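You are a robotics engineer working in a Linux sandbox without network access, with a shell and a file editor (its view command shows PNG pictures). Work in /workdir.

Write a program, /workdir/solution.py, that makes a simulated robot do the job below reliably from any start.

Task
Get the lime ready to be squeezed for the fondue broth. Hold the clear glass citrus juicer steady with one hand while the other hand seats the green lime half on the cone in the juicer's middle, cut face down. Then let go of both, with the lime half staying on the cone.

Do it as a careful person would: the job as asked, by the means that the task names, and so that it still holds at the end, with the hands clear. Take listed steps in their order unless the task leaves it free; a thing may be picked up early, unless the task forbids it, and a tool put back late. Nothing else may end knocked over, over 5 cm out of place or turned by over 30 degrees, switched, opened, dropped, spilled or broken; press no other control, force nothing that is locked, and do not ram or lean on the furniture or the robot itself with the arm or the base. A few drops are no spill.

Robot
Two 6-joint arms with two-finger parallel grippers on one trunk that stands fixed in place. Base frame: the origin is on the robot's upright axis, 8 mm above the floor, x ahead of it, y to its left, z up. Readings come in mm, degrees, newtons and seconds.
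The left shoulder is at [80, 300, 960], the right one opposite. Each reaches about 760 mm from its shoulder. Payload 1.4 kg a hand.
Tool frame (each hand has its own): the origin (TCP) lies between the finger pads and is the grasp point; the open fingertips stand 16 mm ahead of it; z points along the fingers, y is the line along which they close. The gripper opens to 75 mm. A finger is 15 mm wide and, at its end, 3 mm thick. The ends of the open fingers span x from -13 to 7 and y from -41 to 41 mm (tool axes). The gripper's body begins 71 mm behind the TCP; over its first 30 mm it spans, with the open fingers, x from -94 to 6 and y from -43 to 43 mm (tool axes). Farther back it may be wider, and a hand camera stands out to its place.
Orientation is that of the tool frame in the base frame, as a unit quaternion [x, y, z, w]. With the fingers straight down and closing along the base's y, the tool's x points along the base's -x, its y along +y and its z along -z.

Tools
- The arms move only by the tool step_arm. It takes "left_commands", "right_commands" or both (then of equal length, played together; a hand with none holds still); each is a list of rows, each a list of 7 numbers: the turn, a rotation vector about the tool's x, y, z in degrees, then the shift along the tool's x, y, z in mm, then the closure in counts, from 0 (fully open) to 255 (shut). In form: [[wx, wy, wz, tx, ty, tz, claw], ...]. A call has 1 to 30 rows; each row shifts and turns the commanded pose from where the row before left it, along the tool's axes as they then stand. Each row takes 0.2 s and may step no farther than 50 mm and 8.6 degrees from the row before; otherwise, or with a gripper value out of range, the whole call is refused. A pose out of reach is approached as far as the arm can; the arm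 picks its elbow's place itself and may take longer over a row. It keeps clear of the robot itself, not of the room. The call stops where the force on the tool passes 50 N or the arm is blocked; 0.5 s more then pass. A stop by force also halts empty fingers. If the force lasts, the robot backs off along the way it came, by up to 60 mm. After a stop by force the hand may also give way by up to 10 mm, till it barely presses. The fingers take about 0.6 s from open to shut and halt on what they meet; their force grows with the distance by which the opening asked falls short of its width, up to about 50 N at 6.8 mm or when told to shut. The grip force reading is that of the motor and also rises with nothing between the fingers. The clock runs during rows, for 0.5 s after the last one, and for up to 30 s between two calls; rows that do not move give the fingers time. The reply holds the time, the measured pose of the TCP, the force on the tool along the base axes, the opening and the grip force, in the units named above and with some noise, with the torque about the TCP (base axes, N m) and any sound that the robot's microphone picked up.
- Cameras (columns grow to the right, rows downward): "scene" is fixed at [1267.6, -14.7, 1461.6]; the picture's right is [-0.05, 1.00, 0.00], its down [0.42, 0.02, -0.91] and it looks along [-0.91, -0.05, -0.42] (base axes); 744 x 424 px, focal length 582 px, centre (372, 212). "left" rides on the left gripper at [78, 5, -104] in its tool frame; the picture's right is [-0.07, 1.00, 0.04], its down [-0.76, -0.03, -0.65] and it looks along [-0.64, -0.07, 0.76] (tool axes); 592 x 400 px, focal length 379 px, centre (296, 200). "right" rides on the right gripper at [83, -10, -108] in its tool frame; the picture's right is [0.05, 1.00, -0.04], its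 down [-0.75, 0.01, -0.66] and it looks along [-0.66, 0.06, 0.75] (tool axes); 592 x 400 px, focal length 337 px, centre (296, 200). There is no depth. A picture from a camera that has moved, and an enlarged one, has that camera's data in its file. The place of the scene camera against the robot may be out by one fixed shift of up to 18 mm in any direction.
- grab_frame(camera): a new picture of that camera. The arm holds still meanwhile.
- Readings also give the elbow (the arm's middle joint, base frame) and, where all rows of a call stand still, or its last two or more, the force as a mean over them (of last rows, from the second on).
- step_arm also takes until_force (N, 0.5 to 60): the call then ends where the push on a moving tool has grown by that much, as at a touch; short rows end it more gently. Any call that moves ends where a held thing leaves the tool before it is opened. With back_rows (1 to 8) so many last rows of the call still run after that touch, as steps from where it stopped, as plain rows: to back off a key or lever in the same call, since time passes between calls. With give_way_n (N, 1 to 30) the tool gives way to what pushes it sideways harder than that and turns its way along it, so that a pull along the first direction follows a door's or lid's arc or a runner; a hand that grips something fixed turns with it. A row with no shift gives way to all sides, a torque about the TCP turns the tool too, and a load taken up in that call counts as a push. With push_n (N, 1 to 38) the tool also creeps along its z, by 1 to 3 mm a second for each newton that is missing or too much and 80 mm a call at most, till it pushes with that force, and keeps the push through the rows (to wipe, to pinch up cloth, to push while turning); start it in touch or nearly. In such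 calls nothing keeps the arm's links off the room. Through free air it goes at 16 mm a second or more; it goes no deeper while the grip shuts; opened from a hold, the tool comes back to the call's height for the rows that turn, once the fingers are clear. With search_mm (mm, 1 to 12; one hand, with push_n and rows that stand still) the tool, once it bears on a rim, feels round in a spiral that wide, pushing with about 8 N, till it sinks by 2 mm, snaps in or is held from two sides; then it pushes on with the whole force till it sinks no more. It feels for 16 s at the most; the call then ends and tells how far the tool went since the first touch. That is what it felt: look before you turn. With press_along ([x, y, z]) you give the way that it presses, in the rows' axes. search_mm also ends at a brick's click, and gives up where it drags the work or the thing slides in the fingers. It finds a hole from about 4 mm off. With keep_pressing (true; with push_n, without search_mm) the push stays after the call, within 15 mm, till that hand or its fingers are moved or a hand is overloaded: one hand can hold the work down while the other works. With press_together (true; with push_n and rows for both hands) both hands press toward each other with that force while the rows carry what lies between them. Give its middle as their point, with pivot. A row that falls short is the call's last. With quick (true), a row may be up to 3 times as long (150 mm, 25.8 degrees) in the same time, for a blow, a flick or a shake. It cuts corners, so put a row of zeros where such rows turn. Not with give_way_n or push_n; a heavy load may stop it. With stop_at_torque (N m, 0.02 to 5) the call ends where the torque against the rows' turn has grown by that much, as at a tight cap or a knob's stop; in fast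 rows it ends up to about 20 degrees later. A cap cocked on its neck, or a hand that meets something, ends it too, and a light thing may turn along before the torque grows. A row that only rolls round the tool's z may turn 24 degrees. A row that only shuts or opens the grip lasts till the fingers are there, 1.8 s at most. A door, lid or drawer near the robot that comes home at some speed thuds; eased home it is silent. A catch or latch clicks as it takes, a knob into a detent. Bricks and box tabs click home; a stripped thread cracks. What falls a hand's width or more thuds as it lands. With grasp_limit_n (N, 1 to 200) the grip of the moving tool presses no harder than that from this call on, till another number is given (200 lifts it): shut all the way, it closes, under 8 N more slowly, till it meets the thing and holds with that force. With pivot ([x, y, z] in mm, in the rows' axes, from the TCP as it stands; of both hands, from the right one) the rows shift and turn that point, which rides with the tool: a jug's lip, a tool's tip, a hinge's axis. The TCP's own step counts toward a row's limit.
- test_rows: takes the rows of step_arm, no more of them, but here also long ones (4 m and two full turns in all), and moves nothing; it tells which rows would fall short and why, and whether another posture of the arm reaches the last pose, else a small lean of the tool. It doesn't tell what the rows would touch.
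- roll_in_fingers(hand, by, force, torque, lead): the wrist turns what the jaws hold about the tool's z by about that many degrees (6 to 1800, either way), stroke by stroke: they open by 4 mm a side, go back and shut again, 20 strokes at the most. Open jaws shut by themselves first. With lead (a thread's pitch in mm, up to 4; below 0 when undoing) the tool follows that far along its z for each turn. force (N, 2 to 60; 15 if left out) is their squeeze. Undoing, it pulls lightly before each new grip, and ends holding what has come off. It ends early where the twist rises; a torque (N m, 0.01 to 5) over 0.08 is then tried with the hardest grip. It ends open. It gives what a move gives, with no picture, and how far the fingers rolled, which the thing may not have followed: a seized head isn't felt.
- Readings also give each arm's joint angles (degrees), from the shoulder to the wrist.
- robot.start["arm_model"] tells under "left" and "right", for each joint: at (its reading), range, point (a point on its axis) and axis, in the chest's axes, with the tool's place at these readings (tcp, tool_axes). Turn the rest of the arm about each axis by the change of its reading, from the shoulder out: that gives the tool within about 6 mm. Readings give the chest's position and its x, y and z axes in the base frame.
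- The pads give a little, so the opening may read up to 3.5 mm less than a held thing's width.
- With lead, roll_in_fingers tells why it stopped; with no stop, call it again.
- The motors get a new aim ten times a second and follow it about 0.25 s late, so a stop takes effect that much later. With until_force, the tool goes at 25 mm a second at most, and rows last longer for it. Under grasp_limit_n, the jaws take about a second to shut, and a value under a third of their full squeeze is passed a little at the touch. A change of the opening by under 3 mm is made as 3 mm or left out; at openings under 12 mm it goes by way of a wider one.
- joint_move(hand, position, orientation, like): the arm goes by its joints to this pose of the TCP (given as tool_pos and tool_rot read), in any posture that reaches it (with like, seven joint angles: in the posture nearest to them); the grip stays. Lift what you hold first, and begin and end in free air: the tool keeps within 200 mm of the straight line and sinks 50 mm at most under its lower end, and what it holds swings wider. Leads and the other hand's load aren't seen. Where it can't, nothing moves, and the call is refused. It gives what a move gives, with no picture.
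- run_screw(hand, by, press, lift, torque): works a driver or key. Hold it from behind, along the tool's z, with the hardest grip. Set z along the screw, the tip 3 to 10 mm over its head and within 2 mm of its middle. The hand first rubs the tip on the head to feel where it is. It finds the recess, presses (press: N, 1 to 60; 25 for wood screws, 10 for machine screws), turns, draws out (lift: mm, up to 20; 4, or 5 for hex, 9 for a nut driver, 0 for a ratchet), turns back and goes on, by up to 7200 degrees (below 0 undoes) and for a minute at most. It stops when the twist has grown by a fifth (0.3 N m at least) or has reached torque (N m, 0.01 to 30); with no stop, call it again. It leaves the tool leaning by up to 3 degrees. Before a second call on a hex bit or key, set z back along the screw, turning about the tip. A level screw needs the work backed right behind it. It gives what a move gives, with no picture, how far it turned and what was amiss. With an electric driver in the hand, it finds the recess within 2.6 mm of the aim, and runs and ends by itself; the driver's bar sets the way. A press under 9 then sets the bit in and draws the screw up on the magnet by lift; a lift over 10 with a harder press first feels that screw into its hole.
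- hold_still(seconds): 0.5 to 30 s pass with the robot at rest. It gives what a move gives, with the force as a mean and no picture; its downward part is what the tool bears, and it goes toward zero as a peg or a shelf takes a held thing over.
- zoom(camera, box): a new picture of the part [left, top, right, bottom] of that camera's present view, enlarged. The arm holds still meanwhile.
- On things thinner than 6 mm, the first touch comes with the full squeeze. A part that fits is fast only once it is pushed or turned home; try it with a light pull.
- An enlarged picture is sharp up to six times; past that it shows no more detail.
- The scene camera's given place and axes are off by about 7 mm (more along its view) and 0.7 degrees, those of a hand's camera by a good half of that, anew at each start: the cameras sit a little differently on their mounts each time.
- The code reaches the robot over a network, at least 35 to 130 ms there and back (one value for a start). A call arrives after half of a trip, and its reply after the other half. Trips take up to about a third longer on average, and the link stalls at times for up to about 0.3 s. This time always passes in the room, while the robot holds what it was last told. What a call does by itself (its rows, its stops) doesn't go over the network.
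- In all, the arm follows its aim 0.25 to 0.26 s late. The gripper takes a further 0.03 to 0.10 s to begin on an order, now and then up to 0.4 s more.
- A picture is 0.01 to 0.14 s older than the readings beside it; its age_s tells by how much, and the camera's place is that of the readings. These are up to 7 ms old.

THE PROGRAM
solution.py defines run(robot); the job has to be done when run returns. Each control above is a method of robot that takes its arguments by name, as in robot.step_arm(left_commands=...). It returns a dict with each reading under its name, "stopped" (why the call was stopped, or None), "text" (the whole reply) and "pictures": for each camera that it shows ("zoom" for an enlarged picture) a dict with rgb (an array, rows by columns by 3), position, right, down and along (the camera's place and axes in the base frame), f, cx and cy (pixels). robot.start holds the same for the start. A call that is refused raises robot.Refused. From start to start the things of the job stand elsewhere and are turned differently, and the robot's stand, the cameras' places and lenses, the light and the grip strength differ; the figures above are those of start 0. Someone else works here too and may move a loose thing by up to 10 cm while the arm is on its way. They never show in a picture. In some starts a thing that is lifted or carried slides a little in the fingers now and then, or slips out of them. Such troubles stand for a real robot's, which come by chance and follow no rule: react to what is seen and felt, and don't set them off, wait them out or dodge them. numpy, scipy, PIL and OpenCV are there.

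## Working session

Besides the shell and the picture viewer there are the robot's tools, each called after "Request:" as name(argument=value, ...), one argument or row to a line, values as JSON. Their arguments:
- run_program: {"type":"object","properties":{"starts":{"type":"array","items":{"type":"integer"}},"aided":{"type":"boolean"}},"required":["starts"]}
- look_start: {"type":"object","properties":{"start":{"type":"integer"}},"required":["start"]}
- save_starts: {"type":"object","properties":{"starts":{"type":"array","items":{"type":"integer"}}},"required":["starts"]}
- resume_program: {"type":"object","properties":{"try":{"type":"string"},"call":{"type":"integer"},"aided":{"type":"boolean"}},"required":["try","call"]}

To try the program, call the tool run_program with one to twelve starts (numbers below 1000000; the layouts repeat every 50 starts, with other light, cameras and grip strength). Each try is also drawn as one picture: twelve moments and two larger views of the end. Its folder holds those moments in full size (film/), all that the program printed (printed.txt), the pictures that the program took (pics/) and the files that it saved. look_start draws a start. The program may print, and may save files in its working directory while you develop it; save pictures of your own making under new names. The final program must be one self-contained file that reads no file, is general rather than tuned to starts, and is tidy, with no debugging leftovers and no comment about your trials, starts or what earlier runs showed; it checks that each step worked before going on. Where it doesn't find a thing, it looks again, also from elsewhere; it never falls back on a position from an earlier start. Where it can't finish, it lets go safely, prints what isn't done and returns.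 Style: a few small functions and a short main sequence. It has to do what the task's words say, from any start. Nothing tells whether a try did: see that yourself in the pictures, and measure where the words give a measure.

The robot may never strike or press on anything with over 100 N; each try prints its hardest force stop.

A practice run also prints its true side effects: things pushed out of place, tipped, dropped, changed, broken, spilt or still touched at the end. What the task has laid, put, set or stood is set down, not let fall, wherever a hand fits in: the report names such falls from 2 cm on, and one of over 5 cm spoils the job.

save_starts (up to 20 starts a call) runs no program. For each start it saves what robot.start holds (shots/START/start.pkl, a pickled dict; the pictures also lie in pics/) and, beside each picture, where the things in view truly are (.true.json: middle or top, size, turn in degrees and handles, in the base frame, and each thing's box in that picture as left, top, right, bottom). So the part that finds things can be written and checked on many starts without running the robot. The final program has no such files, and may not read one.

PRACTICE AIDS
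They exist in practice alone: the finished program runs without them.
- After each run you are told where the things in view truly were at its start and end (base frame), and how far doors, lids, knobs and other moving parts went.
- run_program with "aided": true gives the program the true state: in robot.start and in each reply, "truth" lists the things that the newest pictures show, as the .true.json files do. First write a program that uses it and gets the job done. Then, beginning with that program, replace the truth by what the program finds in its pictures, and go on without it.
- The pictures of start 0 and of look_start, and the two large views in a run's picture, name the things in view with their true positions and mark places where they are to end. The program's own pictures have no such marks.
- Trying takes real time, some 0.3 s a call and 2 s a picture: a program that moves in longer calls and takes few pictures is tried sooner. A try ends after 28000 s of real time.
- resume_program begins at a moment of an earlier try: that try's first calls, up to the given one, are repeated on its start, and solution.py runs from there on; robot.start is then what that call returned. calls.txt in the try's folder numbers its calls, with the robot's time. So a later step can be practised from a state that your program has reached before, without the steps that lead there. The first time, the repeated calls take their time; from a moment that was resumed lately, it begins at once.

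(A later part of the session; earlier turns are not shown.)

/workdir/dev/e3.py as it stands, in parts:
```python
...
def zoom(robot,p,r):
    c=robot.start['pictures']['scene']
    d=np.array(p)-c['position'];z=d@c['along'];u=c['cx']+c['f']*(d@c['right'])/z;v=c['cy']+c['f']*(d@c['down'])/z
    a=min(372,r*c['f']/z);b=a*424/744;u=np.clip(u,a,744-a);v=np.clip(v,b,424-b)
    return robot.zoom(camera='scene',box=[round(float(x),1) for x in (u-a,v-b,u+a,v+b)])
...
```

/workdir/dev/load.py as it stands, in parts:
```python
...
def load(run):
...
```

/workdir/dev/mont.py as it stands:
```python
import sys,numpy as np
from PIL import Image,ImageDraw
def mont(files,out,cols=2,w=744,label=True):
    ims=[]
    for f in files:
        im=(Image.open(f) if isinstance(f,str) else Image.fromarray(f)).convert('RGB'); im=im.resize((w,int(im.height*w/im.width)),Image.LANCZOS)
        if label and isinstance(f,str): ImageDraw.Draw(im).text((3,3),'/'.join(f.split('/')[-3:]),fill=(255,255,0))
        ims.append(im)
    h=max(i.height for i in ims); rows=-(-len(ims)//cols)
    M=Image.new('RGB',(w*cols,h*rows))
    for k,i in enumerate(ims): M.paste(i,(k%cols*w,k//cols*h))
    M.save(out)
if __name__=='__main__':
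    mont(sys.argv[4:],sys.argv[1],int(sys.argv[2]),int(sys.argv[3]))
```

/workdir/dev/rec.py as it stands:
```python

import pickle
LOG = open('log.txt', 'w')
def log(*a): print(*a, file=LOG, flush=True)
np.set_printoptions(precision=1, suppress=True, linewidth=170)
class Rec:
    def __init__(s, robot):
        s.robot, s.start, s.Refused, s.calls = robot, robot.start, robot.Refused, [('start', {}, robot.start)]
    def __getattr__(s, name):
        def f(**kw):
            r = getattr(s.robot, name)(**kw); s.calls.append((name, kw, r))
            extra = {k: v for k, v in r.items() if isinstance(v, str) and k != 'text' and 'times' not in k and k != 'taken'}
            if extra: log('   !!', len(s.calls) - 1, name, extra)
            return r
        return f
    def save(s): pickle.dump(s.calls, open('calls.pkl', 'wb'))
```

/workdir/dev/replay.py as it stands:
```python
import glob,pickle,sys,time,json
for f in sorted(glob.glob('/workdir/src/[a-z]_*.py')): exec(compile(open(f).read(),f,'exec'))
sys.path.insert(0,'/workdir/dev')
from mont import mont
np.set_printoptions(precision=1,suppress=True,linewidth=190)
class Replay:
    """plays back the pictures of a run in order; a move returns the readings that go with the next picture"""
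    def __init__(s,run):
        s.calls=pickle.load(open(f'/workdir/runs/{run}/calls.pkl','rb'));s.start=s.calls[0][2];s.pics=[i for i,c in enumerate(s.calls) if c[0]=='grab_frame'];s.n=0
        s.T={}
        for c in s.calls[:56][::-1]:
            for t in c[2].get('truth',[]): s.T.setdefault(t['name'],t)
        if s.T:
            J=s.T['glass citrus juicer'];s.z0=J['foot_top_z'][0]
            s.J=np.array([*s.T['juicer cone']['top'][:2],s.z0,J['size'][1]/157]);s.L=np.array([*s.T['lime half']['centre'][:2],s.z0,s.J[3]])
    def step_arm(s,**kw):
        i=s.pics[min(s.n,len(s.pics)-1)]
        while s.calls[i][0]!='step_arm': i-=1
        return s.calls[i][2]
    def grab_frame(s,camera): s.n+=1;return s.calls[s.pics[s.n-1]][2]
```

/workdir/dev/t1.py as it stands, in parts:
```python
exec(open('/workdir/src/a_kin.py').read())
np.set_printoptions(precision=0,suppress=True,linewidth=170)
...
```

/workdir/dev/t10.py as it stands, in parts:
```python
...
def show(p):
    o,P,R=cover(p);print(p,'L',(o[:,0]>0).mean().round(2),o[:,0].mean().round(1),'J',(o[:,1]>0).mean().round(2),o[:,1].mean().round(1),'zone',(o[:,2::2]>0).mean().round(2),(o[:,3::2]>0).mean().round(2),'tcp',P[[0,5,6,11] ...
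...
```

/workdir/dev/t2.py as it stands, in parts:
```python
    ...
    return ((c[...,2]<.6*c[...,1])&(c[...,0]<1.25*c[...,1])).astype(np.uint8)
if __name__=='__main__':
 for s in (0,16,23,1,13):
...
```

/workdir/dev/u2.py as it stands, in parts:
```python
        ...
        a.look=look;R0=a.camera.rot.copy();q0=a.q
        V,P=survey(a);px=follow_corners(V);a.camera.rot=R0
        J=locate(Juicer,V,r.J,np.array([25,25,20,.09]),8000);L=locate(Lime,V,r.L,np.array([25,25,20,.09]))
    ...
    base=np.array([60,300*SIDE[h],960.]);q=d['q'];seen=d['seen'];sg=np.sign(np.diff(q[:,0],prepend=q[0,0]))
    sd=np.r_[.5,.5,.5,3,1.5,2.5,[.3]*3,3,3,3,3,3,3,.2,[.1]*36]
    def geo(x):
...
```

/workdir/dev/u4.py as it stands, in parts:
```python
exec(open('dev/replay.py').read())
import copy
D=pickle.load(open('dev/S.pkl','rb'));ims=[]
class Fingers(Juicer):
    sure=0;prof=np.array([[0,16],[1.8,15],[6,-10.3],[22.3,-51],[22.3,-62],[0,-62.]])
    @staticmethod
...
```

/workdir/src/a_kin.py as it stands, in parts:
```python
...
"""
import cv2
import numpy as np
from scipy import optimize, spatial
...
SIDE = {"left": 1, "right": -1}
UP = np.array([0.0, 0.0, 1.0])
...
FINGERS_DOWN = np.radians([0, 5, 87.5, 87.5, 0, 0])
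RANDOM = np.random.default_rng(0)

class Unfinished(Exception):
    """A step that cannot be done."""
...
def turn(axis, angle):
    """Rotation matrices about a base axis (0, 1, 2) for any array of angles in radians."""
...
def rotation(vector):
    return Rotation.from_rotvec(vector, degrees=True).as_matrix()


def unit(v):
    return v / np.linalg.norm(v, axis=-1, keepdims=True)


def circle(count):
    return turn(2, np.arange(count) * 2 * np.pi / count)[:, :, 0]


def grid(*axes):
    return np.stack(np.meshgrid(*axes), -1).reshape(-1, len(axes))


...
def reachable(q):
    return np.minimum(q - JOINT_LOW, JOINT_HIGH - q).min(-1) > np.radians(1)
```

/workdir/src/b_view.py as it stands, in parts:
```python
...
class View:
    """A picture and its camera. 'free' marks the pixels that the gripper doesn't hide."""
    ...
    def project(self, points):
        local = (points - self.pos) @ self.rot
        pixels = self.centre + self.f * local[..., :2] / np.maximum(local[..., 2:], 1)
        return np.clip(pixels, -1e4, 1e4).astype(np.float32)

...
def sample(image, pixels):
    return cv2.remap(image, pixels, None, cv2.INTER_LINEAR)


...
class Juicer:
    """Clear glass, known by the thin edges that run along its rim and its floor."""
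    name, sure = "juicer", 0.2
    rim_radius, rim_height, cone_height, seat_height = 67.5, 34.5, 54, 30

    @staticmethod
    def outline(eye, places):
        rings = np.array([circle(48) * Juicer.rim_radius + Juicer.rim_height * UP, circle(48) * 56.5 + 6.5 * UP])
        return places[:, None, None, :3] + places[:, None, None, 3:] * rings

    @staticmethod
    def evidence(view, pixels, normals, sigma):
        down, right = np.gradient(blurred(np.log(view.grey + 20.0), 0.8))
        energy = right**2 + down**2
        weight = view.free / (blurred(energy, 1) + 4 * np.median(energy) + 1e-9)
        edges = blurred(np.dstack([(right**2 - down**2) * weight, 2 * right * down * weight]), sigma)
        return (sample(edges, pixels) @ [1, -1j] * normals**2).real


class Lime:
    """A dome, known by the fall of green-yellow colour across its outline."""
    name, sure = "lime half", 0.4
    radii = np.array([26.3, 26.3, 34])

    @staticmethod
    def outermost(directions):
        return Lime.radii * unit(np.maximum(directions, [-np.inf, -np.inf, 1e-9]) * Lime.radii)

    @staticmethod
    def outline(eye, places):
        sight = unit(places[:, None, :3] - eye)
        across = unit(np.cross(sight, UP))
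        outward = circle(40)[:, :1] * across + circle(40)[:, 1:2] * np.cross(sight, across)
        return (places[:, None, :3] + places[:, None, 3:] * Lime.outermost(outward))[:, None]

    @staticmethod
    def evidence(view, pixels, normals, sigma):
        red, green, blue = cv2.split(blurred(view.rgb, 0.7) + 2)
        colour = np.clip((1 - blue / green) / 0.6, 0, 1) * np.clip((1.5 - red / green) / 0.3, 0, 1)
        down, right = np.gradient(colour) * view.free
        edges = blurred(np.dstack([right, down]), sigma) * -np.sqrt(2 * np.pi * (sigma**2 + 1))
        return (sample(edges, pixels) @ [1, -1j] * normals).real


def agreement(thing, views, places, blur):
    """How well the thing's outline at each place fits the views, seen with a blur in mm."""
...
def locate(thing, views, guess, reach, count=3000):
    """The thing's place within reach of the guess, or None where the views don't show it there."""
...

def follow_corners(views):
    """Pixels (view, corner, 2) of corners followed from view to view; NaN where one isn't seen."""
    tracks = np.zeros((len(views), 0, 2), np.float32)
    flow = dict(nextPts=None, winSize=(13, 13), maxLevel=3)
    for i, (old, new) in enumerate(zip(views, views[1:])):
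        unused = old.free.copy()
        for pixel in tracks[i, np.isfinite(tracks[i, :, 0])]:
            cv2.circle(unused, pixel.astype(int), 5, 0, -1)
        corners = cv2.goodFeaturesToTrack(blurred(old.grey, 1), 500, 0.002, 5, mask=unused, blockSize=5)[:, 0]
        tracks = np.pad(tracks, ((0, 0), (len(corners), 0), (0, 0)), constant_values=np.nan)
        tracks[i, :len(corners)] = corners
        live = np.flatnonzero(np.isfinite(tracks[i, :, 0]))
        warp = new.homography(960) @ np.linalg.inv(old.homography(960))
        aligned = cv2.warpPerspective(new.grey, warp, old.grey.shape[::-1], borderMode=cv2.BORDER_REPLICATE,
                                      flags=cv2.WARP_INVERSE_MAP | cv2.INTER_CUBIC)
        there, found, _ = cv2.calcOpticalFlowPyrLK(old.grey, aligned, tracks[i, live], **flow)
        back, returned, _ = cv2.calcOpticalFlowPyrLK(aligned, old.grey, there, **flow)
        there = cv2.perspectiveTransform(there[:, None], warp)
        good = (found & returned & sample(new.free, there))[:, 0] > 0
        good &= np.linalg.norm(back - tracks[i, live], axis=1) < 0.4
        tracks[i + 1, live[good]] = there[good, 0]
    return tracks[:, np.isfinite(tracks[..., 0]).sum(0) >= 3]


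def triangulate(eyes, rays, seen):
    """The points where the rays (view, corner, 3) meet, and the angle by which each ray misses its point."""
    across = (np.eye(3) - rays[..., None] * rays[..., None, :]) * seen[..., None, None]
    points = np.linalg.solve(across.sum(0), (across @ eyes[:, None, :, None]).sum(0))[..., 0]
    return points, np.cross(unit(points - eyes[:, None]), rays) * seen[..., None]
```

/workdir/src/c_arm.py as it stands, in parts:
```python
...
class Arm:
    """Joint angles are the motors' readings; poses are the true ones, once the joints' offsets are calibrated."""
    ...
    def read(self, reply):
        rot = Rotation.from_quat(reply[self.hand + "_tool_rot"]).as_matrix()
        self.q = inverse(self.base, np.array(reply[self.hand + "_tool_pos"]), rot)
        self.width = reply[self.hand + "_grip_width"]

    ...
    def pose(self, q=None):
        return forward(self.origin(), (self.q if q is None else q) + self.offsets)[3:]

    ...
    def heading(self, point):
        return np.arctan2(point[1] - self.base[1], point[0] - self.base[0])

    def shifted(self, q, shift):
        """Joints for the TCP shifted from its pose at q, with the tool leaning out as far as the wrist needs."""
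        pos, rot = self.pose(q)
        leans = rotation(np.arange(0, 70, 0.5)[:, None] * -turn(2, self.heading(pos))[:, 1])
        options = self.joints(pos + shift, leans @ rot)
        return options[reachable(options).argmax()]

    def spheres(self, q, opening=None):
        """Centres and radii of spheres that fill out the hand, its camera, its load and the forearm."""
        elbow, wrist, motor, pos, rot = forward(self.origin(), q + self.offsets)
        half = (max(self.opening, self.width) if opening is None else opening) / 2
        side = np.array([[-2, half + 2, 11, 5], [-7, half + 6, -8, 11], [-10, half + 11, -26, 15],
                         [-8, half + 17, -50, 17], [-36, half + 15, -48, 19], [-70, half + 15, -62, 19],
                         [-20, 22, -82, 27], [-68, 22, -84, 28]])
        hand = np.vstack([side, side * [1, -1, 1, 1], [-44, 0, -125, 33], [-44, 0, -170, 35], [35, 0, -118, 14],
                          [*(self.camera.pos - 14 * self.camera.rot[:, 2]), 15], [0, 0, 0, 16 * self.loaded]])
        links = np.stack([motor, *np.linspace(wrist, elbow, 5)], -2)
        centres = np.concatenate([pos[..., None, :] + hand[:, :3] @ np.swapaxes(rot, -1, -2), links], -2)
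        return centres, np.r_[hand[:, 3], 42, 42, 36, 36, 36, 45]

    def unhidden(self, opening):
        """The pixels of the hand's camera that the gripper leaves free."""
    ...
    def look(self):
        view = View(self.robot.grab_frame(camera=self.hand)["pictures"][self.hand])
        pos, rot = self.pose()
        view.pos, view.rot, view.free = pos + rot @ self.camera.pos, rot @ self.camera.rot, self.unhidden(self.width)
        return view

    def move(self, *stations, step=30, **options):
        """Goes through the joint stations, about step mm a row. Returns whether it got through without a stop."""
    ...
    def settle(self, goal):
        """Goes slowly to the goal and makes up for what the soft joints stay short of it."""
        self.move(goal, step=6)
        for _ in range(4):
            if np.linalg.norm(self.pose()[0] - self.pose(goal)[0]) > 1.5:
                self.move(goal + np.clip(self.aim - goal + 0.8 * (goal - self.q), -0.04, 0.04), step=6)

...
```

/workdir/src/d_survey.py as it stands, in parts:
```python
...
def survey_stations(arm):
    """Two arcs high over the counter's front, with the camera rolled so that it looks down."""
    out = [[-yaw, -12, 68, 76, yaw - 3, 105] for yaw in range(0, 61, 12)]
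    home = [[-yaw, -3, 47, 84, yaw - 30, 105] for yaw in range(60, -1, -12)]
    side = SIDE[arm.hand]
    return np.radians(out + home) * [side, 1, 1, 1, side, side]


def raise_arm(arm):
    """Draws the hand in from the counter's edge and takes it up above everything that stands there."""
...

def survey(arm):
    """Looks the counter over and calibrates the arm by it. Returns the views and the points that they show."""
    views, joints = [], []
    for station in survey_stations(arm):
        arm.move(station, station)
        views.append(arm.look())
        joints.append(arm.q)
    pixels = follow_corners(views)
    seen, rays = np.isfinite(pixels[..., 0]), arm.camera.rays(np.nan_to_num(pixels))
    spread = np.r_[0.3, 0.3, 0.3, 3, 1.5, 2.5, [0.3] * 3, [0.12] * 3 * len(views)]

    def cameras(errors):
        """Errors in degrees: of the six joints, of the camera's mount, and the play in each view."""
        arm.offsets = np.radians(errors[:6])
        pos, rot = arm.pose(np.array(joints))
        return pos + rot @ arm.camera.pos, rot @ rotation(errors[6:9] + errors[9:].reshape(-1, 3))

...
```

View /workdir/dev/v.png

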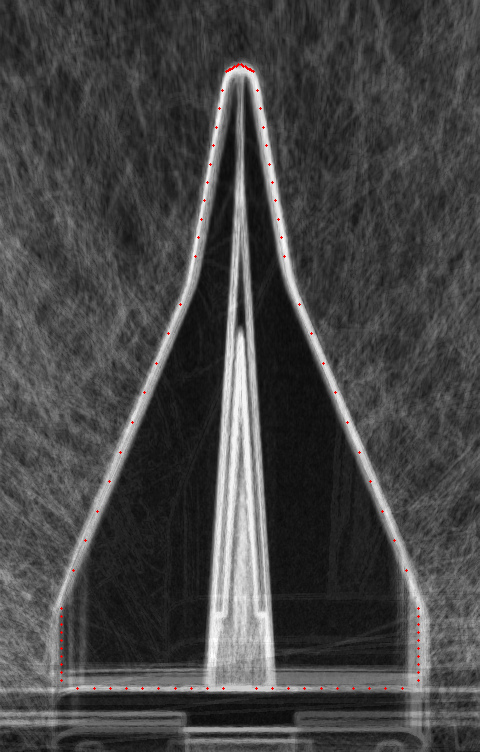

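```bash
cd /workdir && python3 - <<'E'
s=open('src/b_view.py').read()
s=s.replace('''class Lime:''','''class Fingers:
    """The shut fingers as their own hand's camera sees them, in tool axes."""
    sure = 0.45
    evidence = Juicer.evidence

    @staticmethod
    def outline(eye, places):
        corners = np.array([[6, 0, 16], [6, 1.9, 15.3], [6, 6.2, -10.8], [6, 23, -52.5], [6, 23, -64.3], [6, 0, -64.3]])
        half = np.linspace(corners[:-1], corners[1:], 12, axis=1)[:, 1:-1].reshape(-1, 3)
        return places[:, None, None, :3] + np.vstack([half, half[::-1] * [1, -1, 1]])


class Lime:''')
open('src/b_view.py','w').write(s)
s=open('src/d_survey.py').read()
s=s.replace('''    pixels = follow_corners(views)
''','''    arm.camera.grey = np.mean([view.grey for view in views], 0)
    fingers = locate(Fingers, [arm.camera], np.zeros(4), np.array([12, 12, 12, 0]), 20000)
    if fingers is not None:
        arm.camera.pos -= fingers[:3]
    pixels = follow_corners(views, arm.unhidden(0))
''')
open('src/d_survey.py','w').write(s)
s=open('src/b_view.py').read()
s=s.replace('def follow_corners(views):','def follow_corners(views, free):').replace('old.free.copy()','free.copy()').replace('sample(new.free, there)','sample(free, there)')
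open('src/b_view.py','w').write(s)
E
cat > dev/u5.py <<'E'
exec(open('dev/replay.py').read())
D=pickle.load(open('dev/S.pkl','rb'));o=[]
for s in D:
    for a,V,P in D[s][0]:
        a.camera.grey=np.mean([v.grey for v in V],0);ps=[locate(Fingers,[a.camera],np.zeros(4),np.array([12,12,12,0]),20000) for _ in range(3)]
        if any(p is None for p in ps): print('NONE',ps);continue
        print(ps[0][:3],'%.1f %.2f'%(np.ptp(ps,axis=0).max(),agreement(Fingers,[a.camera],ps[0][None],.7)[0]),end=' | ');o.append(ps[0])
print(np.mean(o,0),np.std(o,0))
E
python3 dev/u5.py
rm dev/U.pkl; sed -i 's/follow_corners(V)/follow_corners(V,a.unhidden(0))/; s/\[.3\]\*3,3,3,3,3,3,3/[.3]*3,.7,.7,.7,3,3,3/' dev/u2.py; python3 dev/u2.py | sed 's/cam \[[^]]*\]//'
```

```text
[-6.8  0.7  6.5] 0.2 0.53 | [-2.2  0.7  2.6] 0.1 0.60 | [ 7.6  0.1 -5.4] 0.1 0.55 | [-0.7  0.4 -0.7] 0.5 0.52 | [-1.9  0.4  1.6] 0.2 0.51 | [-0.7 -3.7 -2.9] 0.2 0.54 | [-6.1 -5.   5.6] 0.1 0.61 | [-1.2  8.   1.5] 0.1 0.52 | [ 0.3 -7.9  1. ] 0.1 0.54 | NONE [None, None, None]
[  6.5   1.2 -10.2] 0.4 0.55 | [ 0.   1.4 -7.7] 0.2 0.49 | [-3.9 -0.2 11.9] 0.1 0.48 | [ 6.2  0.  -1.4] 0.1 0.52 | [ 3.7 -2.3  2.1] 0.2 0.56 | NONE [None, None, None]
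[ 3.5 -1.2 -7. ] 0.2 0.59 | [ 1.2  2.4 -0.4] 0.1 0.52 | [-0.2 -2.2 -2.2] 0.2 0.54 | [-1.6  1.6 -0.2] 0.1 0.46 | [ 0.2 -0.3 -0.3  0. ] [3.9 3.2 5.2 0. ]
1 l [-0.   0.3  0.5  2.9 -0.5 -1.3] [-0.1  0.1 -0.1]  base [-1.3 -0.7 -1.6] lash -0.08 jit 0.06 res 0.5
1 r [-0.6  0.4  0.1  2.3  0.   1. ] [-0.  -0.   0.1]  base [ 0.4  5.3 -3.4] lash -0.08 jit 0.07 res 1.5
4 l [ 0.1  0.2  0.1 -2.6 -0.6  0.6] [-0.6  0.2  0.1]  base [-3.   0.4 -1.1] lash -0.13 jit 0.07 res 2.2
4 r [ 0.1  0.2 -0.   2.2 -1.2 -0.7] [-0.1 -0.2  0. ]  base [-3.2 -3.3 -0.5] lash -0.08 jit 0.07 res 1.1
6 l [ 0.3  0.5  0.3  0.9 -1.2  0.3] [-0.4  0.   0.1]  base [-1.4 -2.   0.1] lash -0.10 jit 0.07 res 0.5
6 r [ 0.3  0.8  0.1  0.8 -2.1  2.1] [-0.1 -0.5  0.1]  base [-0.9 -1.5  1.6] lash -0.09 jit 0.09 res 0.9
13 l [-0.1  0.7  0.2 -1.  -0.1 -4.3] [-0.6  0.1 -0. ]  base [ 1.4 -0.7 -1.2] lash -0.08 jit 0.07 res 0.4
13 r [ 0.4  0.6 -0.1 -1.6 -3.4 -1.6] [ 0.3  0.2 -0.1]  base [-3.4  1.3 -2.4] lash -0.07 jit 0.08 res 1.1
14 l [-0.5 -0.2  0.2  3.4  1.3  0.7] [-0.   0.2  0. ]  base [-1.6  1.1  1.3] lash -0.09 jit 0.07 res 1.8
14 r [-0.2  0.8  0.4  1.5  1.  -4.1] [ 0.  -0.2  0. ]  base [0.9 0.9 4.3] lash -0.07 jit 0.05 res 1.6
19 l [-0.5  0.4  0.   1.6  3.3 -1.8] [ 0.2 -0.2 -0. ]  base [ 0.1 -1.8  1.3] lash -0.08 jit 0.07 res 1.1
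19 r [ 0.4  0.7  0.3  1.5 -0.6  1.9] [0.2 0.  0.1]  base [0.4 0.2 2.5] lash -0.05 jit 0.05 res 0.6
22 l [ 0.1 -0.2 -0.4 -5.9 -1.1  1. ] [-0.7  0.4  0.1]  base [-3.9 -0.6 -4.3] lash -0.10 jit 0.11 res 0.5
22 r [-0.2  0.7  0.2  0.6  1.6  3.4] [0.3 0.1 0.1]  base [-0.3 -0.3 -0. ] lash -0.06 jit 0.05 res 1.5
24 l [-0.1  0.3 -0.1 -0.5  0.6  2.8] [0.  0.2 0.1]  base [-2.8 -1.3 -1.5] lash -0.11 jit 0.06 res 0.3
24 r [ 0.1  1.  -0.  -2.  -2.   2.9] [ 0.2 -0.4  0.2]  base [-0.7 -1.   3.5] lash -0.00 jit 0.08 res 1.0
27 l [ 0.1  0.3 -0.1  0.   0.9  3. ] [-0.2 -0.2  0.1]  base [-2.5  0.1  0.9] lash -0.08 jit 0.06 res 1.0
27 r [ 0.1  0.6  0.1  2.9 -0.7  1.9] [0.4 0.  0.1]  base [1.5 1.9 0.4] lash -0.02 jit 0.07 res 1.9
33 l [ 0.3  0.3  0.2 -0.7 -0.9 -3. ] [ 0.1 -0.1  0. ]  base [-1.1 -3.1 -0.8] lash -0.10 jit 0.04 res 0.7
33 r [ 0.5  0.2  0.1  2.8 -0.3 -2.4] [ 0.3  0.1 -0.1]  base [-1.8 -0.5  1.6] lash -0.11 jit 0.05 res 0.7
[0.04, 0.44, 0.1, 0.45, -0.29, 0.11, -0.04, -0.0, 0.05, 0.07, -0.12, -0.1, -1.17, -0.28, 0.03, -0.08, 0.97, 0.98]
[0.299, 0.296, 0.195, 2.256, 1.443, 2.332, 0.308, 0.216, 0.083, 0.34, 0.161, 0.503, 1.584, 1.859, 2.129, 0.029, 0.026, 0.017]
```

```bash
cd /workdir && python3 - <<'E'
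s=open('src/d_survey.py').read()
a=s.index('def survey(arm)')
s=s[:a]+'''def calibrate_camera(arm, views):
    """Corrects the camera's place on the hand by where it sees the shut fingers."""
    for view in views:
        view.pos, view.rot, view.free = arm.camera.pos, arm.camera.rot, arm.camera.free
    fingers = locate(Fingers, views[::2], np.zeros(4), np.array([13, 11, 15, 0]), 25000)
    if fingers is not None:
        arm.camera.pos = arm.camera.pos - fingers[:3]


def calibrate_joints(arm, views, joints):
    """Finds the joints' offsets that make the views agree, puts the views right and returns the points they show."""
    free = arm.unhidden(0)
    pixels = follow_corners(views, free)
    seen, rays = np.isfinite(pixels[..., 0]), arm.camera.rays(np.nan_to_num(pixels))
    spread = np.r_[0.3, 0.3, 0.2, 3, 1.5, 2.5, [0.25] * 3, [0.1] * 3 * len(views)]

    def cameras(errors):
        """Errors in degrees: of the six joints, of the camera's mount, and the play in each view."""
        arm.offsets = SAG + np.radians(errors[:6])
        pos, rot = arm.pose(joints)
        return pos + rot @ arm.camera.pos, rot @ rotation(errors[6:9] + errors[9:].reshape(-1, 3))

    def misfit(x, corners):
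        eyes, rot = cameras(x * spread)
        misses = triangulate(eyes, rays[:, corners] @ rot.transpose(0, 2, 1), seen[:, corners])[1]
        return np.r_[0.5 * np.arcsinh(1200 * misses[seen[:, corners]].ravel()), x]

    longest = np.argsort(-seen.sum(0))[:800]
    errors = spread * optimize.least_squares(misfit, 0 * spread, args=(longest,), max_nfev=25).x
    eyes, rot = cameras(errors)
    for view, eye, tool in zip(views, eyes, rot):
        view.pos, view.rot, view.free = eye, tool @ arm.camera.rot, free
    arm.camera.rot = rotation(errors[6:9]) @ arm.camera.rot
    points, misses = triangulate(eyes, rays @ rot.transpose(0, 2, 1), seen)
    return points[np.linalg.norm(misses, axis=2).max(0) < 0.002]


def survey(arm):
    """Looks the counter over and calibrates the arm by it. Returns the views and the points that they show."""
    views, joints = [], []
    for station in survey_stations(arm):
        arm.move(station, station)
        views.append(arm.look())
        joints.append(arm.q)
    calibrate_camera(arm, [copy.copy(view) for view in views])
    return views, calibrate_joints(arm, views, np.array(joints))
'''
open('src/d_survey.py','w').write(s)
s=open('src/a_kin.py').read()
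s=s.replace('import cv2\n','import copy\n\nimport cv2\n').replace('RANDOM =','SAG = np.radians([0, 0.45, 0.1, 0, 0, 0])\nRANDOM =')
open('src/a_kin.py','w').write(s)
E
cat > src/e_counter.py <<'E'


class Counter:
    """What is known of the counter. Obstacles are upright posts with round tops: (x, y, z, radius)."""

    def __init__(self, robot, arms):
        self.robot, self.arms = robot, arms
        views, points = zip(*[survey(arm) for arm in arms])
        points = np.vstack(points)
        points = points[(points[:, 0] > 280) & (points[:, 0] < 900) & (abs(points[:, 1]) < 560)]
        levels = np.arange(780.0, 1030)
        above = points[:, 2] - levels[:, None] + 4
        self.z = levels[((abs(above - 14) < 14).sum(1) - 3 * (abs(above + 14) < 14).sum(1)).argmax()]
        self.places = {Juicer: self.find(Juicer, views), Lime: self.find(Lime, views[::-1])}
        points = points[spatial.KDTree(points).query_ball_point(points, 30, return_length=True) >= 3]
        self.surface = spatial.ConvexHull(points[abs(points[:, 2] - self.z - 10) < 20, :2]).equations
        for thing, reach in ((Juicer, [100, 100, 120]), (Lime, [42, 42, 55])):
            points = points[np.linalg.norm((points - self.places[thing][:3]) / reach, axis=1) > 1]
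        self.clutter = self.as_posts(points)

    def as_posts(self, points):
        """Only the near side of a tall thing shows, and not always its top, so it gets room to spare."""
        points = points[np.argsort(-points[:, 2])]
        points = points[(points[:, 2] > self.z + 12) & (points[:, 2] < self.z + 260)]
        points = points[np.unique(points[:, :2] // 18, axis=0, return_index=True)[1]]
        height = points[:, 2] - self.z
        tops = self.z + np.interp(height, [4, 50, 65, 125, 145, 260], [0, 46, 80, 130, 205, 230])
        return np.column_stack([points[:, :2], tops, np.interp(height, [50, 65], [4, 22])])

    def find(self, thing, sets_of_views):
        """Searches the whole work area in each set of views, and then with the scene camera."""
        raised = 15 * (thing is Lime)
        middle, reach = np.array([580, 0, self.z + raised, self.z / 985]), np.array([270, 340, 10 + raised, 0.04])
        for views in [*sets_of_views, None]:
            views = views or [View(self.robot.grab_frame(camera="scene")["pictures"]["scene"])]
            place = locate(thing, views, middle, reach, 30000)
            if place is not None:
                return place
        raise Unfinished(f"the {thing.name} is nowhere to be seen")

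    def posts(self, *things):
        posts = [self.clutter]
        if Juicer in things:
            shape = np.vstack([np.column_stack([circle(24) * 68 + 27 * UP, [8] * 24]), [0, 0, 36, 18]])
            posts.append(self.places[Juicer] * [1, 1, 1, 0] + self.places[Juicer][3] * shape)
        if Lime in things:
            posts.append([*(self.places[Lime][:3] + 7 * UP), 27])
        return np.vstack(posts)

    def other(self, arm):
        return next(other for other in self.arms if other is not arm)

    def crowding(self, arm, q, things, opening=None, touching=False, other_q=None):
        """About 1 for each part of the arm that would just touch something at q, falling off quickly with the gap."""
        centres, radii = arm.spheres(q, opening)
        other = self.other(arm)
        beside = np.column_stack(other.spheres(other.q) if other_q is None else other.spheres(other_q, 70))
        x, y, z = np.ascontiguousarray(np.moveaxis(centres, -1, 0), np.float32)
        gaps = np.full_like(z, 500)
        for px, py, top, radius in np.vstack([self.posts(*things), beside + [0, 0, 0, 6]]).tolist():
            gaps = np.minimum(gaps, np.sqrt((x - px)**2 + (y - py)**2 + np.maximum(z - top, 0)**2) - radius)
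        low = np.exp((self.z + radii - z) / 3)[..., 5 * touching:]
        return np.exp((radii - gaps) / 6).sum(-1) + low.sum(-1)

    def best_pose(self, arm, pos, rot, cost, things, **how):
        """The joints and cost of the cheapest of the poses, counting how crowded it is at it and just above it."""
        q = arm.joints(pos, rot)
        cost = np.where(reachable(q), cost, np.inf)
        few = np.argsort(cost)[:2500]
        cost = cost[few] + self.crowding(arm, q[few], things, **how)
        cost += self.crowding(arm, arm.joints(pos[few] + approach(rot[few]), rot[few]), things, **how)
        return q[few[cost.argmin()]], cost.min()

    def travel(self, arm, goal):
        """Goes to the goal by the shortest way that keeps clear, drawing in or rising where it must."""
        things = [Juicer] if arm.loaded else [Juicer, Lime]

        def detours(q):
            pos = arm.pose(q)[0]
            inward = arm.base + 240 * turn(2, arm.heading(pos))[:, 0] - pos
            return np.array([arm.shifted(q, [*(share * inward[:2]), min(rise, max(1280 - pos[2], 0))])
                             for share in (0, 0.25, 0.6, 1) for rise in (0, 35, 110, 260)])

        def leg(start, end):
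            path = np.linspace(*np.broadcast_arrays(start, end), 22)
            length = np.linalg.norm(np.diff(arm.pose(path)[0], axis=0), axis=-1).sum(0)
            return length / 1000 + 0.5 * self.crowding(arm, path[1:], things).sum(0) * np.minimum(length / 100, 2)

        out, back = detours(arm.aim), detours(goal)
        cost = leg(arm.aim, out)[:, None] + leg(out[:, None], back) + leg(back, goal)
        i, j = np.unravel_index(cost.argmin(), cost.shape)
        return arm.move(out[i], back[j], goal, step=15 if arm.loaded else 30)

    def viewpoint(self, arm, thing, dip):
        """Joints from which the camera sees all of the thing from close by, looking down by about dip degrees."""
        count, place = 40000, self.places[thing]
        rot = tool_turns(arm, place, RANDOM.uniform([-50, 0, -115], [50, 90, 115], (count, 3)))
        pixels = RANDOM.uniform(0, 1, (count, 2)) * arm.camera.centre * [2, 1.3]
        sight, distance = np.einsum("nij,nj->ni", rot, arm.camera.rays(pixels)), RANDOM.uniform(190, 450, count)
        pos = place[:3] + 18 * UP - sight * distance[:, None] - rot @ arm.camera.pos
        hull = place[:3] + np.vstack([circle(8) * thing.width / 2 + z * UP for z in (0, 38)])
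        hidden = 1 - sample(arm.unhidden(0), arm.camera.project((hull - pos[:, None]) @ rot).reshape(200, -1, 2))
        wanted = turn(2, arm.heading(place)) @ turn(1, np.radians(dip))[:, 0]
        cost = distance / 250 + 2 * ((sight - wanted)**2).sum(1) + 3 * hidden.reshape(count, -1).mean(1)
        cost += 0.1 * abs(arm.joints(pos, rot) - arm.q).sum(1) + np.exp((self.z + 60 - pos[:, 2]) / 10)
        return self.best_pose(arm, pos, rot, cost / 4, [Juicer, Lime])[0]

    def looks(self, arm, stations):
        views = []
        for station in stations:
            self.travel(arm, station)
            views.append(arm.look())
        return views

    def inspect(self, arm, thing):
        """Places a thing exactly, by a steep and a flat look from close by; seeks it anew if it has gone."""
        arm.opening = 0
        for _ in range(3):
            views = self.looks(arm, (self.viewpoint(arm, thing, dip) for dip in (65, 22)))
            place = locate(thing, views, self.places[thing], np.array([22, 22, 16, 0.05]), 12000)
            if place is not None:
                self.places[thing] = place
                return place
            self.places[thing] = self.find(thing, [self.looks(arm, survey_stations(arm)[[4, 6, 8, 11]])])
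        raise Unfinished(f"the {thing.name} can't be made out from close by")
E
cat > src/f_poses.py <<'E'


# Choosing poses


def tool_turns(arm, point, angles):
    """Tool axes for rows of (swing off the arm's heading to the point, tilt from straight down, roll) in degrees."""
    swing, tilt, roll = np.radians(angles).T
    return turn(2, arm.heading(point) + swing) @ turn(1, np.pi - tilt) @ turn(2, roll)


def all_turns(arm, point):
    """Every way to turn the tool at the point, and a small cost for bending the wrist."""
    angles = grid(np.arange(-70, 71, 10), np.arange(0, 89, 2), np.arange(-110, 111, 5))
    return tool_turns(arm, point, angles), ((angles - [0, 38, 0])**2 / np.square([110, 80, 220])).sum(1)


def approach(rot):
    """From a working pose to where the hand waits before it."""
    return 28 * UP - 28 * rot[..., 2]


def pinch_offset(rot, size):
    """From the middle of the lime's cut face to the TCP that pinches it as low down as it can."""
    closing = rot[..., 1]
    middle = size * (Lime.outermost(closing) + Lime.outermost(-closing)) / 2 - 4 * rot[..., 2]
    return middle * [1, 1, 0] + UP * (abs(rot[..., 2, :]) @ [[4], [24 * size + 2], [16]])


def pick_pose(counter, arm, place, tilt):
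    rot, cost = all_turns(arm, place)
    cost += 4 * abs(np.arcsin(rot[:, 2, 1])) + 2 * (np.arccos(-rot[:, 2, 2]) - tilt)**2
    pos = place[:3] + pinch_offset(rot, place[3])
    return counter.best_pose(arm, pos, rot, cost, [Juicer], opening=70, touching=True)


def put_pose(counter, arm, point, face, axis):
    """The pose that has the lime's cut face level on the point; its face's middle and its axis are in tool axes."""
    rot, cost = all_turns(arm, point)
    cost += 25 * (1 - rot[:, 2] @ axis)
    pos = point + 10 * UP - rot @ (face + 10 * axis)
    return counter.best_pose(arm, pos, rot, cost, [], opening=65, touching=True)


def rim_pose(counter, arm, other_q):
    """The pose that pinches the juicer's flared wall most squarely, out of the other arm's way."""
    place = counter.places[Juicer]
    rot, cost = all_turns(arm, place)
    outward = turn(2, RANDOM.choice([0, np.pi], len(rot)) + RANDOM.normal(0, 0.25, len(rot))) @ rot[:, :, 1:2]
    outward = unit(outward[:, :, 0] * [1, 1, 0] + 1e-9)
    cost += 16 * (1 - abs((unit(outward - 0.25 * UP) * rot[:, :, 1]).sum(1)))
    pos = place[:3] + place[3] * (65 * outward + 20 * UP) + UP * (abs(rot[:, 2]) @ [[4], [6], [16]])
    return counter.best_pose(arm, pos, rot, cost, [Juicer, Lime], opening=RIM_OPENING, touching=True, other_q=other_q)


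def seat_point(counter):
    place = counter.places[Juicer]
    return place[:3] + place[3] * Juicer.seat_height * UP


def usual_seat_pose(counter, arm):
    rot = turn(1, np.radians(180 - 42))
    return put_pose(counter, arm, seat_point(counter), -pinch_offset(rot, 1) @ rot, UP @ rot)


def tilt_at(arm, q):
    return np.arccos(-arm.pose(q)[1][2, 2])


def seating_cost(counter, arm):
    seat, cost = usual_seat_pose(counter, arm)
    fetching = min(pick_pose(counter, arm, counter.places[Lime], tilt_at(arm, seat))[1], AWKWARD)
    return cost + fetching + rim_pose(counter, counter.other(arm), seat)[1]


def handy_spot(counter, giver, taker):
    """A bare place on the counter where one arm can put the lime and the other can pick it up well."""
    lime = counter.places[Lime]
    spots = grid(np.arange(350, 750, 25), np.arange(-300, 300, 25))
    posts = counter.posts(Juicer)
    room = (spatial.distance.cdist(spots, posts[:, :2]) - posts[:, 3]).min(1)
    inside = -(spots @ counter.surface[:, :2].T + counter.surface[:, 2]).max(1)
    reach = np.maximum(*[np.linalg.norm(spots - arm.base[:2], axis=1) for arm in (giver, taker)])
    rank = np.maximum(reach, 570) + 0.2 * np.linalg.norm(spots - lime[:2], axis=1)
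    rank += 20 * np.maximum(70 - room, 0) + 50 * np.maximum(20 - inside, 0)
    places = [np.r_[spot, lime[2:]] for spot in spots[np.argsort(rank)[:8]]]
    return min(places, key=lambda place: sum(pick_pose(counter, arm, place, 0.7)[1] for arm in {giver, taker}))[:3]
E
cat > src/g_steps.py <<'E'


# The steps


def let_go(arm, opening):
    arm.grip(opening)
    arm.loaded = False
    arm.move(arm.shifted(arm.q, approach(arm.pose()[1])), step=8)


def holds_rim(arm):
    return arm.opening == 0 and 2 < arm.width < 40


def holds_lime(arm):
    return arm.opening == 0 and 28 < arm.width < 58


def hold_juicer(counter, arm):
    """Pinches the juicer's rim lightly."""
    for _ in range(4):
        counter.z = counter.inspect(arm, Juicer)[2]
        q, cost = rim_pose(counter, arm, usual_seat_pose(counter, counter.other(arm))[0])
        if cost > IMPOSSIBLE:
            break
        arm.opening = RIM_OPENING
        counter.travel(arm, arm.shifted(q, 45 * UP))
        arm.settle(arm.shifted(q, 22 * UP))
        arm.settle(q)
        arm.grip(0, force=10)
        if holds_rim(arm):
            return
        let_go(arm, RIM_OPENING)
    raise Unfinished("the juicer can't be held")


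def pick_lime(counter, arm, q):
    """Picks the lime up. Returns its cut face's middle and its axis in tool axes, or None if that failed."""
    place = counter.places[Lime]
    arm.opening = 75
    counter.travel(arm, arm.shifted(q, approach(arm.pose(q)[1])))
    if locate(Lime, [arm.look()], place, np.array([6, 6, 4, 0.02])) is None:
        return None
    arm.settle(arm.shifted(q, 8 * UP))
    arm.move(arm.shifted(arm.aim, -10 * UP), step=4)
    arm.grip(0)
    pos, rot = arm.pose()
    if holds_lime(arm):
        arm.move(arm.shifted(arm.q, 28 * UP), step=6)
    arm.loaded = holds_lime(arm)
    if not arm.loaded:
        return let_go(arm, 75)
    return ((place[:3] - pos) @ rot) * [1, 0, 1] - (pinch_offset(rot, place[3]) @ rot) * [0, 1, 0], UP @ rot


def put_lime(counter, arm, point, face, axis):
    """Carries the lime over the point, lowers it till it bears and lets go."""
    q = put_pose(counter, arm, point, face, axis)[0]
    counter.travel(arm, arm.shifted(q, 42 * UP))
    if holds_lime(arm):
        arm.look()
        arm.settle(arm.shifted(q, 28 * UP))
        arm.settle(arm.shifted(q, 14 * UP))
        arm.move(arm.shifted(arm.aim, -20 * UP), step=4)
        counter.places[Lime][:3] = point
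    let_go(arm, arm.width + 22)


def seated(counter):
    offset = counter.places[Lime][:3] - seat_point(counter)
    return np.hypot(*offset[:2]) < 12 and abs(offset[2]) < 10


def move_lime(counter, seater, holder):
    """Takes the lime one step on: onto the cone, or first to a handier place. Returns whether it is on the cone."""
    tilt = tilt_at(seater, usual_seat_pose(counter, seater)[0])
    costs = {arm: pick_pose(counter, arm, counter.places[Lime], tilt)[1] for arm in (seater, holder)}
    direct = costs[seater] < AWKWARD
    arm = seater if direct else min(costs, key=costs.get)
    if arm is holder and holds_rim(holder):
        let_go(holder, RIM_OPENING)
    if direct:
        if not holds_rim(holder):
            hold_juicer(counter, holder)
        counter.inspect(seater, Juicer)
    counter.z = counter.inspect(arm, Lime)[2]
    q, cost = pick_pose(counter, arm, counter.places[Lime], tilt)
    if cost > IMPOSSIBLE:
        raise Unfinished("neither hand can reach the lime half")
    grip = pick_lime(counter, arm, q)
    if grip:
        put_lime(counter, arm, seat_point(counter) if direct else handy_spot(counter, arm, seater), *grip)
    counter.inspect(arm, Lime)
    if arm is holder:
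        counter.travel(arm, survey_stations(arm)[0])
    return seated(counter)


def run(robot):
    arms = [Arm(robot, hand) for hand in SIDE]
    counter = None
    try:
        for arm in arms:
            raise_arm(arm)
        counter = Counter(robot, arms)
        seater, holder = sorted(arms, key=lambda arm: seating_cost(counter, arm))
        if not any(move_lime(counter, seater, holder) for _ in range(6)):
            raise Unfinished("it didn't stay there")
        print("The lime half sits on the cone.")
    except (Unfinished, robot.Refused) as trouble:
        print("Not done: the lime half isn't seated on the cone:", trouble)
    for arm in arms:
        if holds_rim(arm):
            let_go(arm, RIM_OPENING)
    for arm in arms if counter else ():
        counter.travel(arm, survey_stations(arm)[0])
E
sed -i 's/^RANDOM = .*/RIM_OPENING = 56\nAWKWARD, IMPOSSIBLE = 1.5, 40\n&/' src/a_kin.py
python3 - <<'E'
s=open('/workdir/src/b_view.py').read()
s=s.replace('name, sure = "juicer", 0.2','name, width, sure = "juicer", 145, 0.3').replace('name, sure = "lime half", 0.4','name, width, sure = "lime half", 75, 0.45')
open('/workdir/src/b_view.py','w').write(s)
s=open('/workdir/src/c_arm.py').read()
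a=s.index('        hand = np.vstack([side');b=s.index('        links =')
s=s[:a]+'''        hand = np.vstack([[0, 0, 0, 16 if self.loaded else -50], np.hstack([side, side * [1, -1, 1, 1]]).reshape(-1, 4),
                          [-44, 0, -125, 33], [-44, 0, -170, 35], [35, 0, -118, 14],
                          [*(self.camera.pos - 14 * self.camera.rot[:, 2]), 15]])
'''+s[b:]
s=s.replace('fill out the hand, its camera, its load and the forearm.','fill out the arm; the first five are the load and the fingertips.')
open('/workdir/src/c_arm.py','w').write(s)
E
cat > dev/hooks.py <<'E'

import time,traceback
TR={};ROB=[]
def truth():
    for c in ROB[0].calls[-3:]:
        for t in c[2].get('truth',[]): TR[t['name']]=t
    return TR
def tplace(thing):
    T=truth()
    try:
        if thing is Juicer: J=T['glass citrus juicer'];return np.array([*T['juicer cone']['top'][:2],J['foot_top_z'][0],J['size'][1]/157])
        L=T['lime half'];return np.array([*L['centre'][:2],L['centre'][2]-L['size'][2]/2,(L['size'][0]+L['size'][1])/105.2])
    except KeyError: return np.zeros(4)
def st():
    T=truth();return f"L-J {tplace(Lime)[:3]-tplace(Juicer)[:3]} tiltL {T.get('lime half',{}).get('tilt')} J {tplace(Juicer)[:3]} {T.get('glass citrus juicer',{}).get('tilt')}"
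def hook(owner,name,after):
    get=(lambda:owner[name]) if isinstance(owner,dict) else (lambda:getattr(owner,name));f=get()
    def g(*a,**k):
        r=f(*a,**k);m=after(r,*a,**k)
        if m: log(len(ROB[0].calls)-1,name,m)
        return r
    owner.__setitem__(name,g) if isinstance(owner,dict) else setattr(owner,name,g)
def ang(arm,q):
    R=arm.pose(q)[1];return 'tilt %.0f slope %.0f q4 %.0f q5 %.0f'%(*np.degrees([np.arccos(-R[2,2]),np.arcsin(R[2,1]),q[4],q[5]]),)
G=globals()
hook(G,'locate',lambda r,thing,views,guess,reach,*a:f'{thing.__name__} {len(views)} reach {reach[0]} '+('None' if r is None else f"{'%.2f'%agreement(thing,views,r[None],.7)[0]} {r*[1,1,1,100]}"+('' if thing is Fingers else f' err {(r-tplace(thing))*[1,1,1,100]}')))
hook(G,'survey',lambda r,arm:f'{arm.hand} {np.degrees(arm.offsets)} {len(r[1])}')
for n in('pick_pose','put_pose','rim_pose'): hook(G,n,lambda r,c,arm,*a,**k:f'{arm.hand} cost {r[1]:.2f} {ang(arm,r[0])}')
hook(G,'handy_spot',lambda r,*a:f'{r}')
hook(G,'let_go',lambda r,arm,*a:f'{arm.hand} {st()}')
hook(Counter,'__init__',lambda r,c,*a:f'z {c.z} true {tplace(Juicer)[2]} posts {len(c.clutter)} tall {(c.clutter[:,3]>10).sum()}')
hook(Arm,'settle',lambda r,arm,q,*a:f'{arm.hand} err {arm.pose()[0]-arm.pose(q)[0]} {st()}')
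hook(Arm,'grip',lambda r,arm,*a,**k:f'{arm.hand} w {arm.width} tcp-L {arm.pose()[0]-tplace(Lime)[:3]} {st()}')
hook(Arm,'look',lambda r,arm:truth() and None)
_grip=Arm.grip
def snap(p,r=150):
    c=ROB[0].start['pictures']['scene'];d=np.array(p)-c['position'];z=d@c['along'];u=c['cx']+c['f']*(d@c['right'])/z;v=c['cy']+c['f']*(d@c['down'])/z
    a=min(372,r*c['f']/z);b=a*424/744;u=np.clip(u,a,744-a);v=np.clip(v,b,424-b)
    return ROB[0].zoom(camera='scene',box=[round(float(x),1) for x in (u-a,v-b,u+a,v+b)])
def grip(arm,opening,*a,**k):
    if opening: snap(arm.pose()[0]+15*UP);log(len(ROB[0].calls)-1,'before open',arm.hand,'w',arm.width,'aim-pose',arm.pose(arm.aim)[0]-arm.pose()[0],st())
    _grip(arm,opening,*a,**k)
    if not opening: snap(arm.pose()[0]+15*UP)
Arm.grip=grip
_run=run
def run(robot):
    ROB.append(Rec(robot));truth()
    try: _run(ROB[0])
    finally: ROB[0].save()
E
cat > dev/build.sh <<'E'
#!/bin/sh
# usage: dev/build.sh [final | extra files before hooks]
cd /workdir
if [ "$1" = final ]; then cat src/[a-z]_*.py > solution.py; else cat src/[a-z]_*.py dev/rec.py "$@" dev/hooks.py > solution.py; fi
python3 -m py_compile solution.py
E
chmod +x dev/build.sh; dev/build.sh
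cat > dev/u6.py <<'E'
exec(open('dev/replay.py').read())
def ang(arm,r):
    q=r[0];R=arm.pose(q)[1];return '%.1f(t%.0f s%.0f w%.0f)'%(min(r[1],999),*np.degrees([np.arccos(-R[2,2]),np.arcsin(R[2,1]),q[4]]),)
out={}
for s in (1,4,6,13,14,19,22,24,27,33):
    r=Replay(f'009_start{s}');arms=[Arm(r,h) for h in SIDE];t0=time.time();c=Counter(r,arms)
    print(s,'z',c.z-r.z0,'J',(c.places[Juicer]-r.J)*[1,1,1,100],'L',(c.places[Lime]-r.L)*[1,1,1,100],len(c.clutter),'%.1f s'%(time.time()-t0));t0=time.time()
    for a in arms:
        seat=usual_seat_pose(c,a);print('   ',a.hand,'seat',ang(a,seat),'pick',ang(a,pick_pose(c,a,c.places[Lime],tilt_at(a,seat[0]))),'other holds',ang(c.other(a),rim_pose(c,c.other(a),seat[0])),'%.1f s'%(time.time()-t0))
        a.robot=None
    c.robot=None;out[s]=c,r.T
pickle.dump(out,open('dev/C.pkl','wb'))
E
python3 dev/u6.py
```

```text
1 z 0.0 J [-0.3  1.9  2.6 -4. ] L [-1.4 -5.8  3.2 -2.9] 186 21.2 s
    left seat 0.0(t42 s-0 w2) pick 0.0(t42 s-0 w2) other holds 48.0(t54 s42 w26) 0.6 s
    right seat 2.8(t60 s-13 w39) pick 0.1(t46 s0 w-1) other holds 0.7(t42 s-20 w-9) 0.9 s
4 z 4.0 J [-2.   2.9  2.  -2.3] L [ 6.7  3.6 -1.5 -1. ] 283 17.2 s
    left seat 0.0(t44 s-0 w1) pick 0.0(t42 s-0 w1) other holds 31.2(t60 s13 w53) 0.4 s
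    right seat 0.0(t42 s-0 w1) pick 0.0(t40 s0 w1) other holds 246.9(t56 s-24 w-26) 0.8 s
6 z 0.0 J [-1.6  1.3  2.3 -4.2] L [-6.8 -5.4  4.1 -1.8] 174 19.4 s
    left seat 0.0(t42 s0 w2) pick 2.9(t56 s-32 w-0) other holds 122.2(t70 s68 w21) 0.3 s
    right seat 12.2(t72 s47 w4) pick 4.2(t32 s-5 w-11) other holds 3.7(t42 s-23 w-36) 0.7 s
13 z 0.0 J [-4.7  4.6  5.5 -3.8] L [ 3.4 -5.1  7.5 -2. ] 314 16.8 s
    left seat 0.0(t42 s0 w1) pick 0.0(t40 s-0 w0) other holds 19.1(t32 s26 w32) 0.6 s
    right seat 0.0(t42 s0 w4) pick 0.3(t42 s0 w40) other holds 20.5(t44 s-27 w-37) 1.1 s
14 z -6.0 J [ 3.5  0.7 -4.9  0.1] L [-5.4 -0.9 -7.1  0.9] 171 17.3 s
    left seat 0.0(t42 s-0 w-1) pick 999.0(t82 s81 w-9) other holds 70.4(t72 s51 w31) 0.3 s
    right seat 1.8(t62 s-4 w-2) pick 110.1(t74 s-47 w7) other holds 2.2(t52 s-19 w-34) 0.7 s
19 z -9.0 J [-0.4  7.7  0.4 -4.1] L [-10.8  -7.1   2.9  -1.4] 102 15.7 s
    left seat 2.2(t64 s4 w-14) pick 16.0(t78 s49 w-12) other holds 17.1(t76 s62 w9) 0.3 s
    right seat 15.2(t84 s-50 w9) pick 2.0(t56 s-8 w-1) other holds 1.8(t56 s-32 w-11) 0.5 s
22 z -12.0 J [13.5 -0.8 -2.  -0.6] L [-1.5  0.6 -2.  -3.8] 167 17.4 s
    left seat 0.0(t42 s-0 w1) pick 2.6(t62 s-30 w9) other holds 61.5(t78 s67 w20) 0.3 s
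    right seat 10.3(t78 s-44 w7) pick 2.0(t60 s-21 w-4) other holds 0.7(t52 s-19 w-17) 0.6 s
24 z -8.0 J [ 2.7  3.6  2.  -3.5] L [ 1.5  1.7 -4.2 -0.9] 349 18.5 s
    left seat 0.0(t42 s-0 w-1) pick 0.1(t46 s0 w16) other holds 412.1(t54 s38 w-32) 0.5 s
    right seat 0.3(t50 s-0 w3) pick 0.0(t46 s-0 w3) other holds 3.1(t48 s-22 w-38) 1.0 s
27 z -8.0 J [ 2.5  1.  -0.6 -3.6] L [-3.2 -5.  -2.3 -1.3] 191 15.7 s
    left seat 0.0(t42 s0 w-1) pick 7.6(t68 s45 w3) other holds 49.1(t68 s37 w41) 0.4 s
    right seat 0.3(t50 s0 w-0) pick 8.5(t70 s-46 w8) other holds 3.5(t58 s-25 w-52) 0.7 s
33 z -5.0 J [-6.   3.5  2.3 -4.6] L [-1.8 -3.5 -0.9  0.8] 153 19.4 s
    left seat 4.5(t66 s-23 w11) pick 501.3(t78 s-62 w22) other holds 639.7(t70 s-69 w-2) 0.3 s
    right seat 999.0(t0 s-0 w-0) pick 2.0(t42 s7 w-7) other holds 1.8(t58 s13 w-3) 0.6 s
```

```bash
cd /workdir && cat > dev/u7.py <<'E'
exec(open('dev/replay.py').read())
D=pickle.load(open('dev/C.pkl','rb'));ims=[]
def draw(c,T,poses,title,S=.62):
    im=np.full((int(560*S),int(800*S),3),255,np.uint8);P=lambda x,y:(int((480-y)*S),int((860-x)*S))
    for x,y,z,r in c.posts(Juicer,Lime): cv2.circle(im,P(x,y),int(r*S),(255,0,0) if z-c.z>140 else (255,150,0) if z-c.z>50 else (150,150,150),-1)
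    for n,t in T.items():
        if 'foot_top_z' in t:
            R=turn(2,np.radians(t['yaw']))[:2,:2];cv2.polylines(im,[np.array([P(*(t['centre'][:2]+R@(np.array(k)*t['size'][:2])/2)) for k in((1,1),(1,-1),(-1,-1),(-1,1))])],True,(0,0,0))
    for a,q,o in poses:
        for p,r in zip(*a.spheres(q,o)):
            if r>0: cv2.circle(im,P(*p[:2]),int(r*S),(0,0,255) if a.hand=='left' else (0,160,0))
    cv2.putText(im,title,(5,15),0,.5,(0,0,0));return im
if __name__=='__main__':
  for s,i in((4,1),(13,1),(24,1),(6,0),(22,0),(19,0),(14,1),(27,1)):
    c,T=D[s];a=c.arms[i];seat=usual_seat_pose(c,a);b=c.other(a);q,cost=rim_pose(c,b,seat[0])
    ims.append(draw(c,T,[(a,seat[0],55),(b,q,56)],f'{s} {cost:.1f}'))
  mont(ims,'dev/v.png',4,496)
E
python3 dev/u7.py
```

```text
(no output)
```

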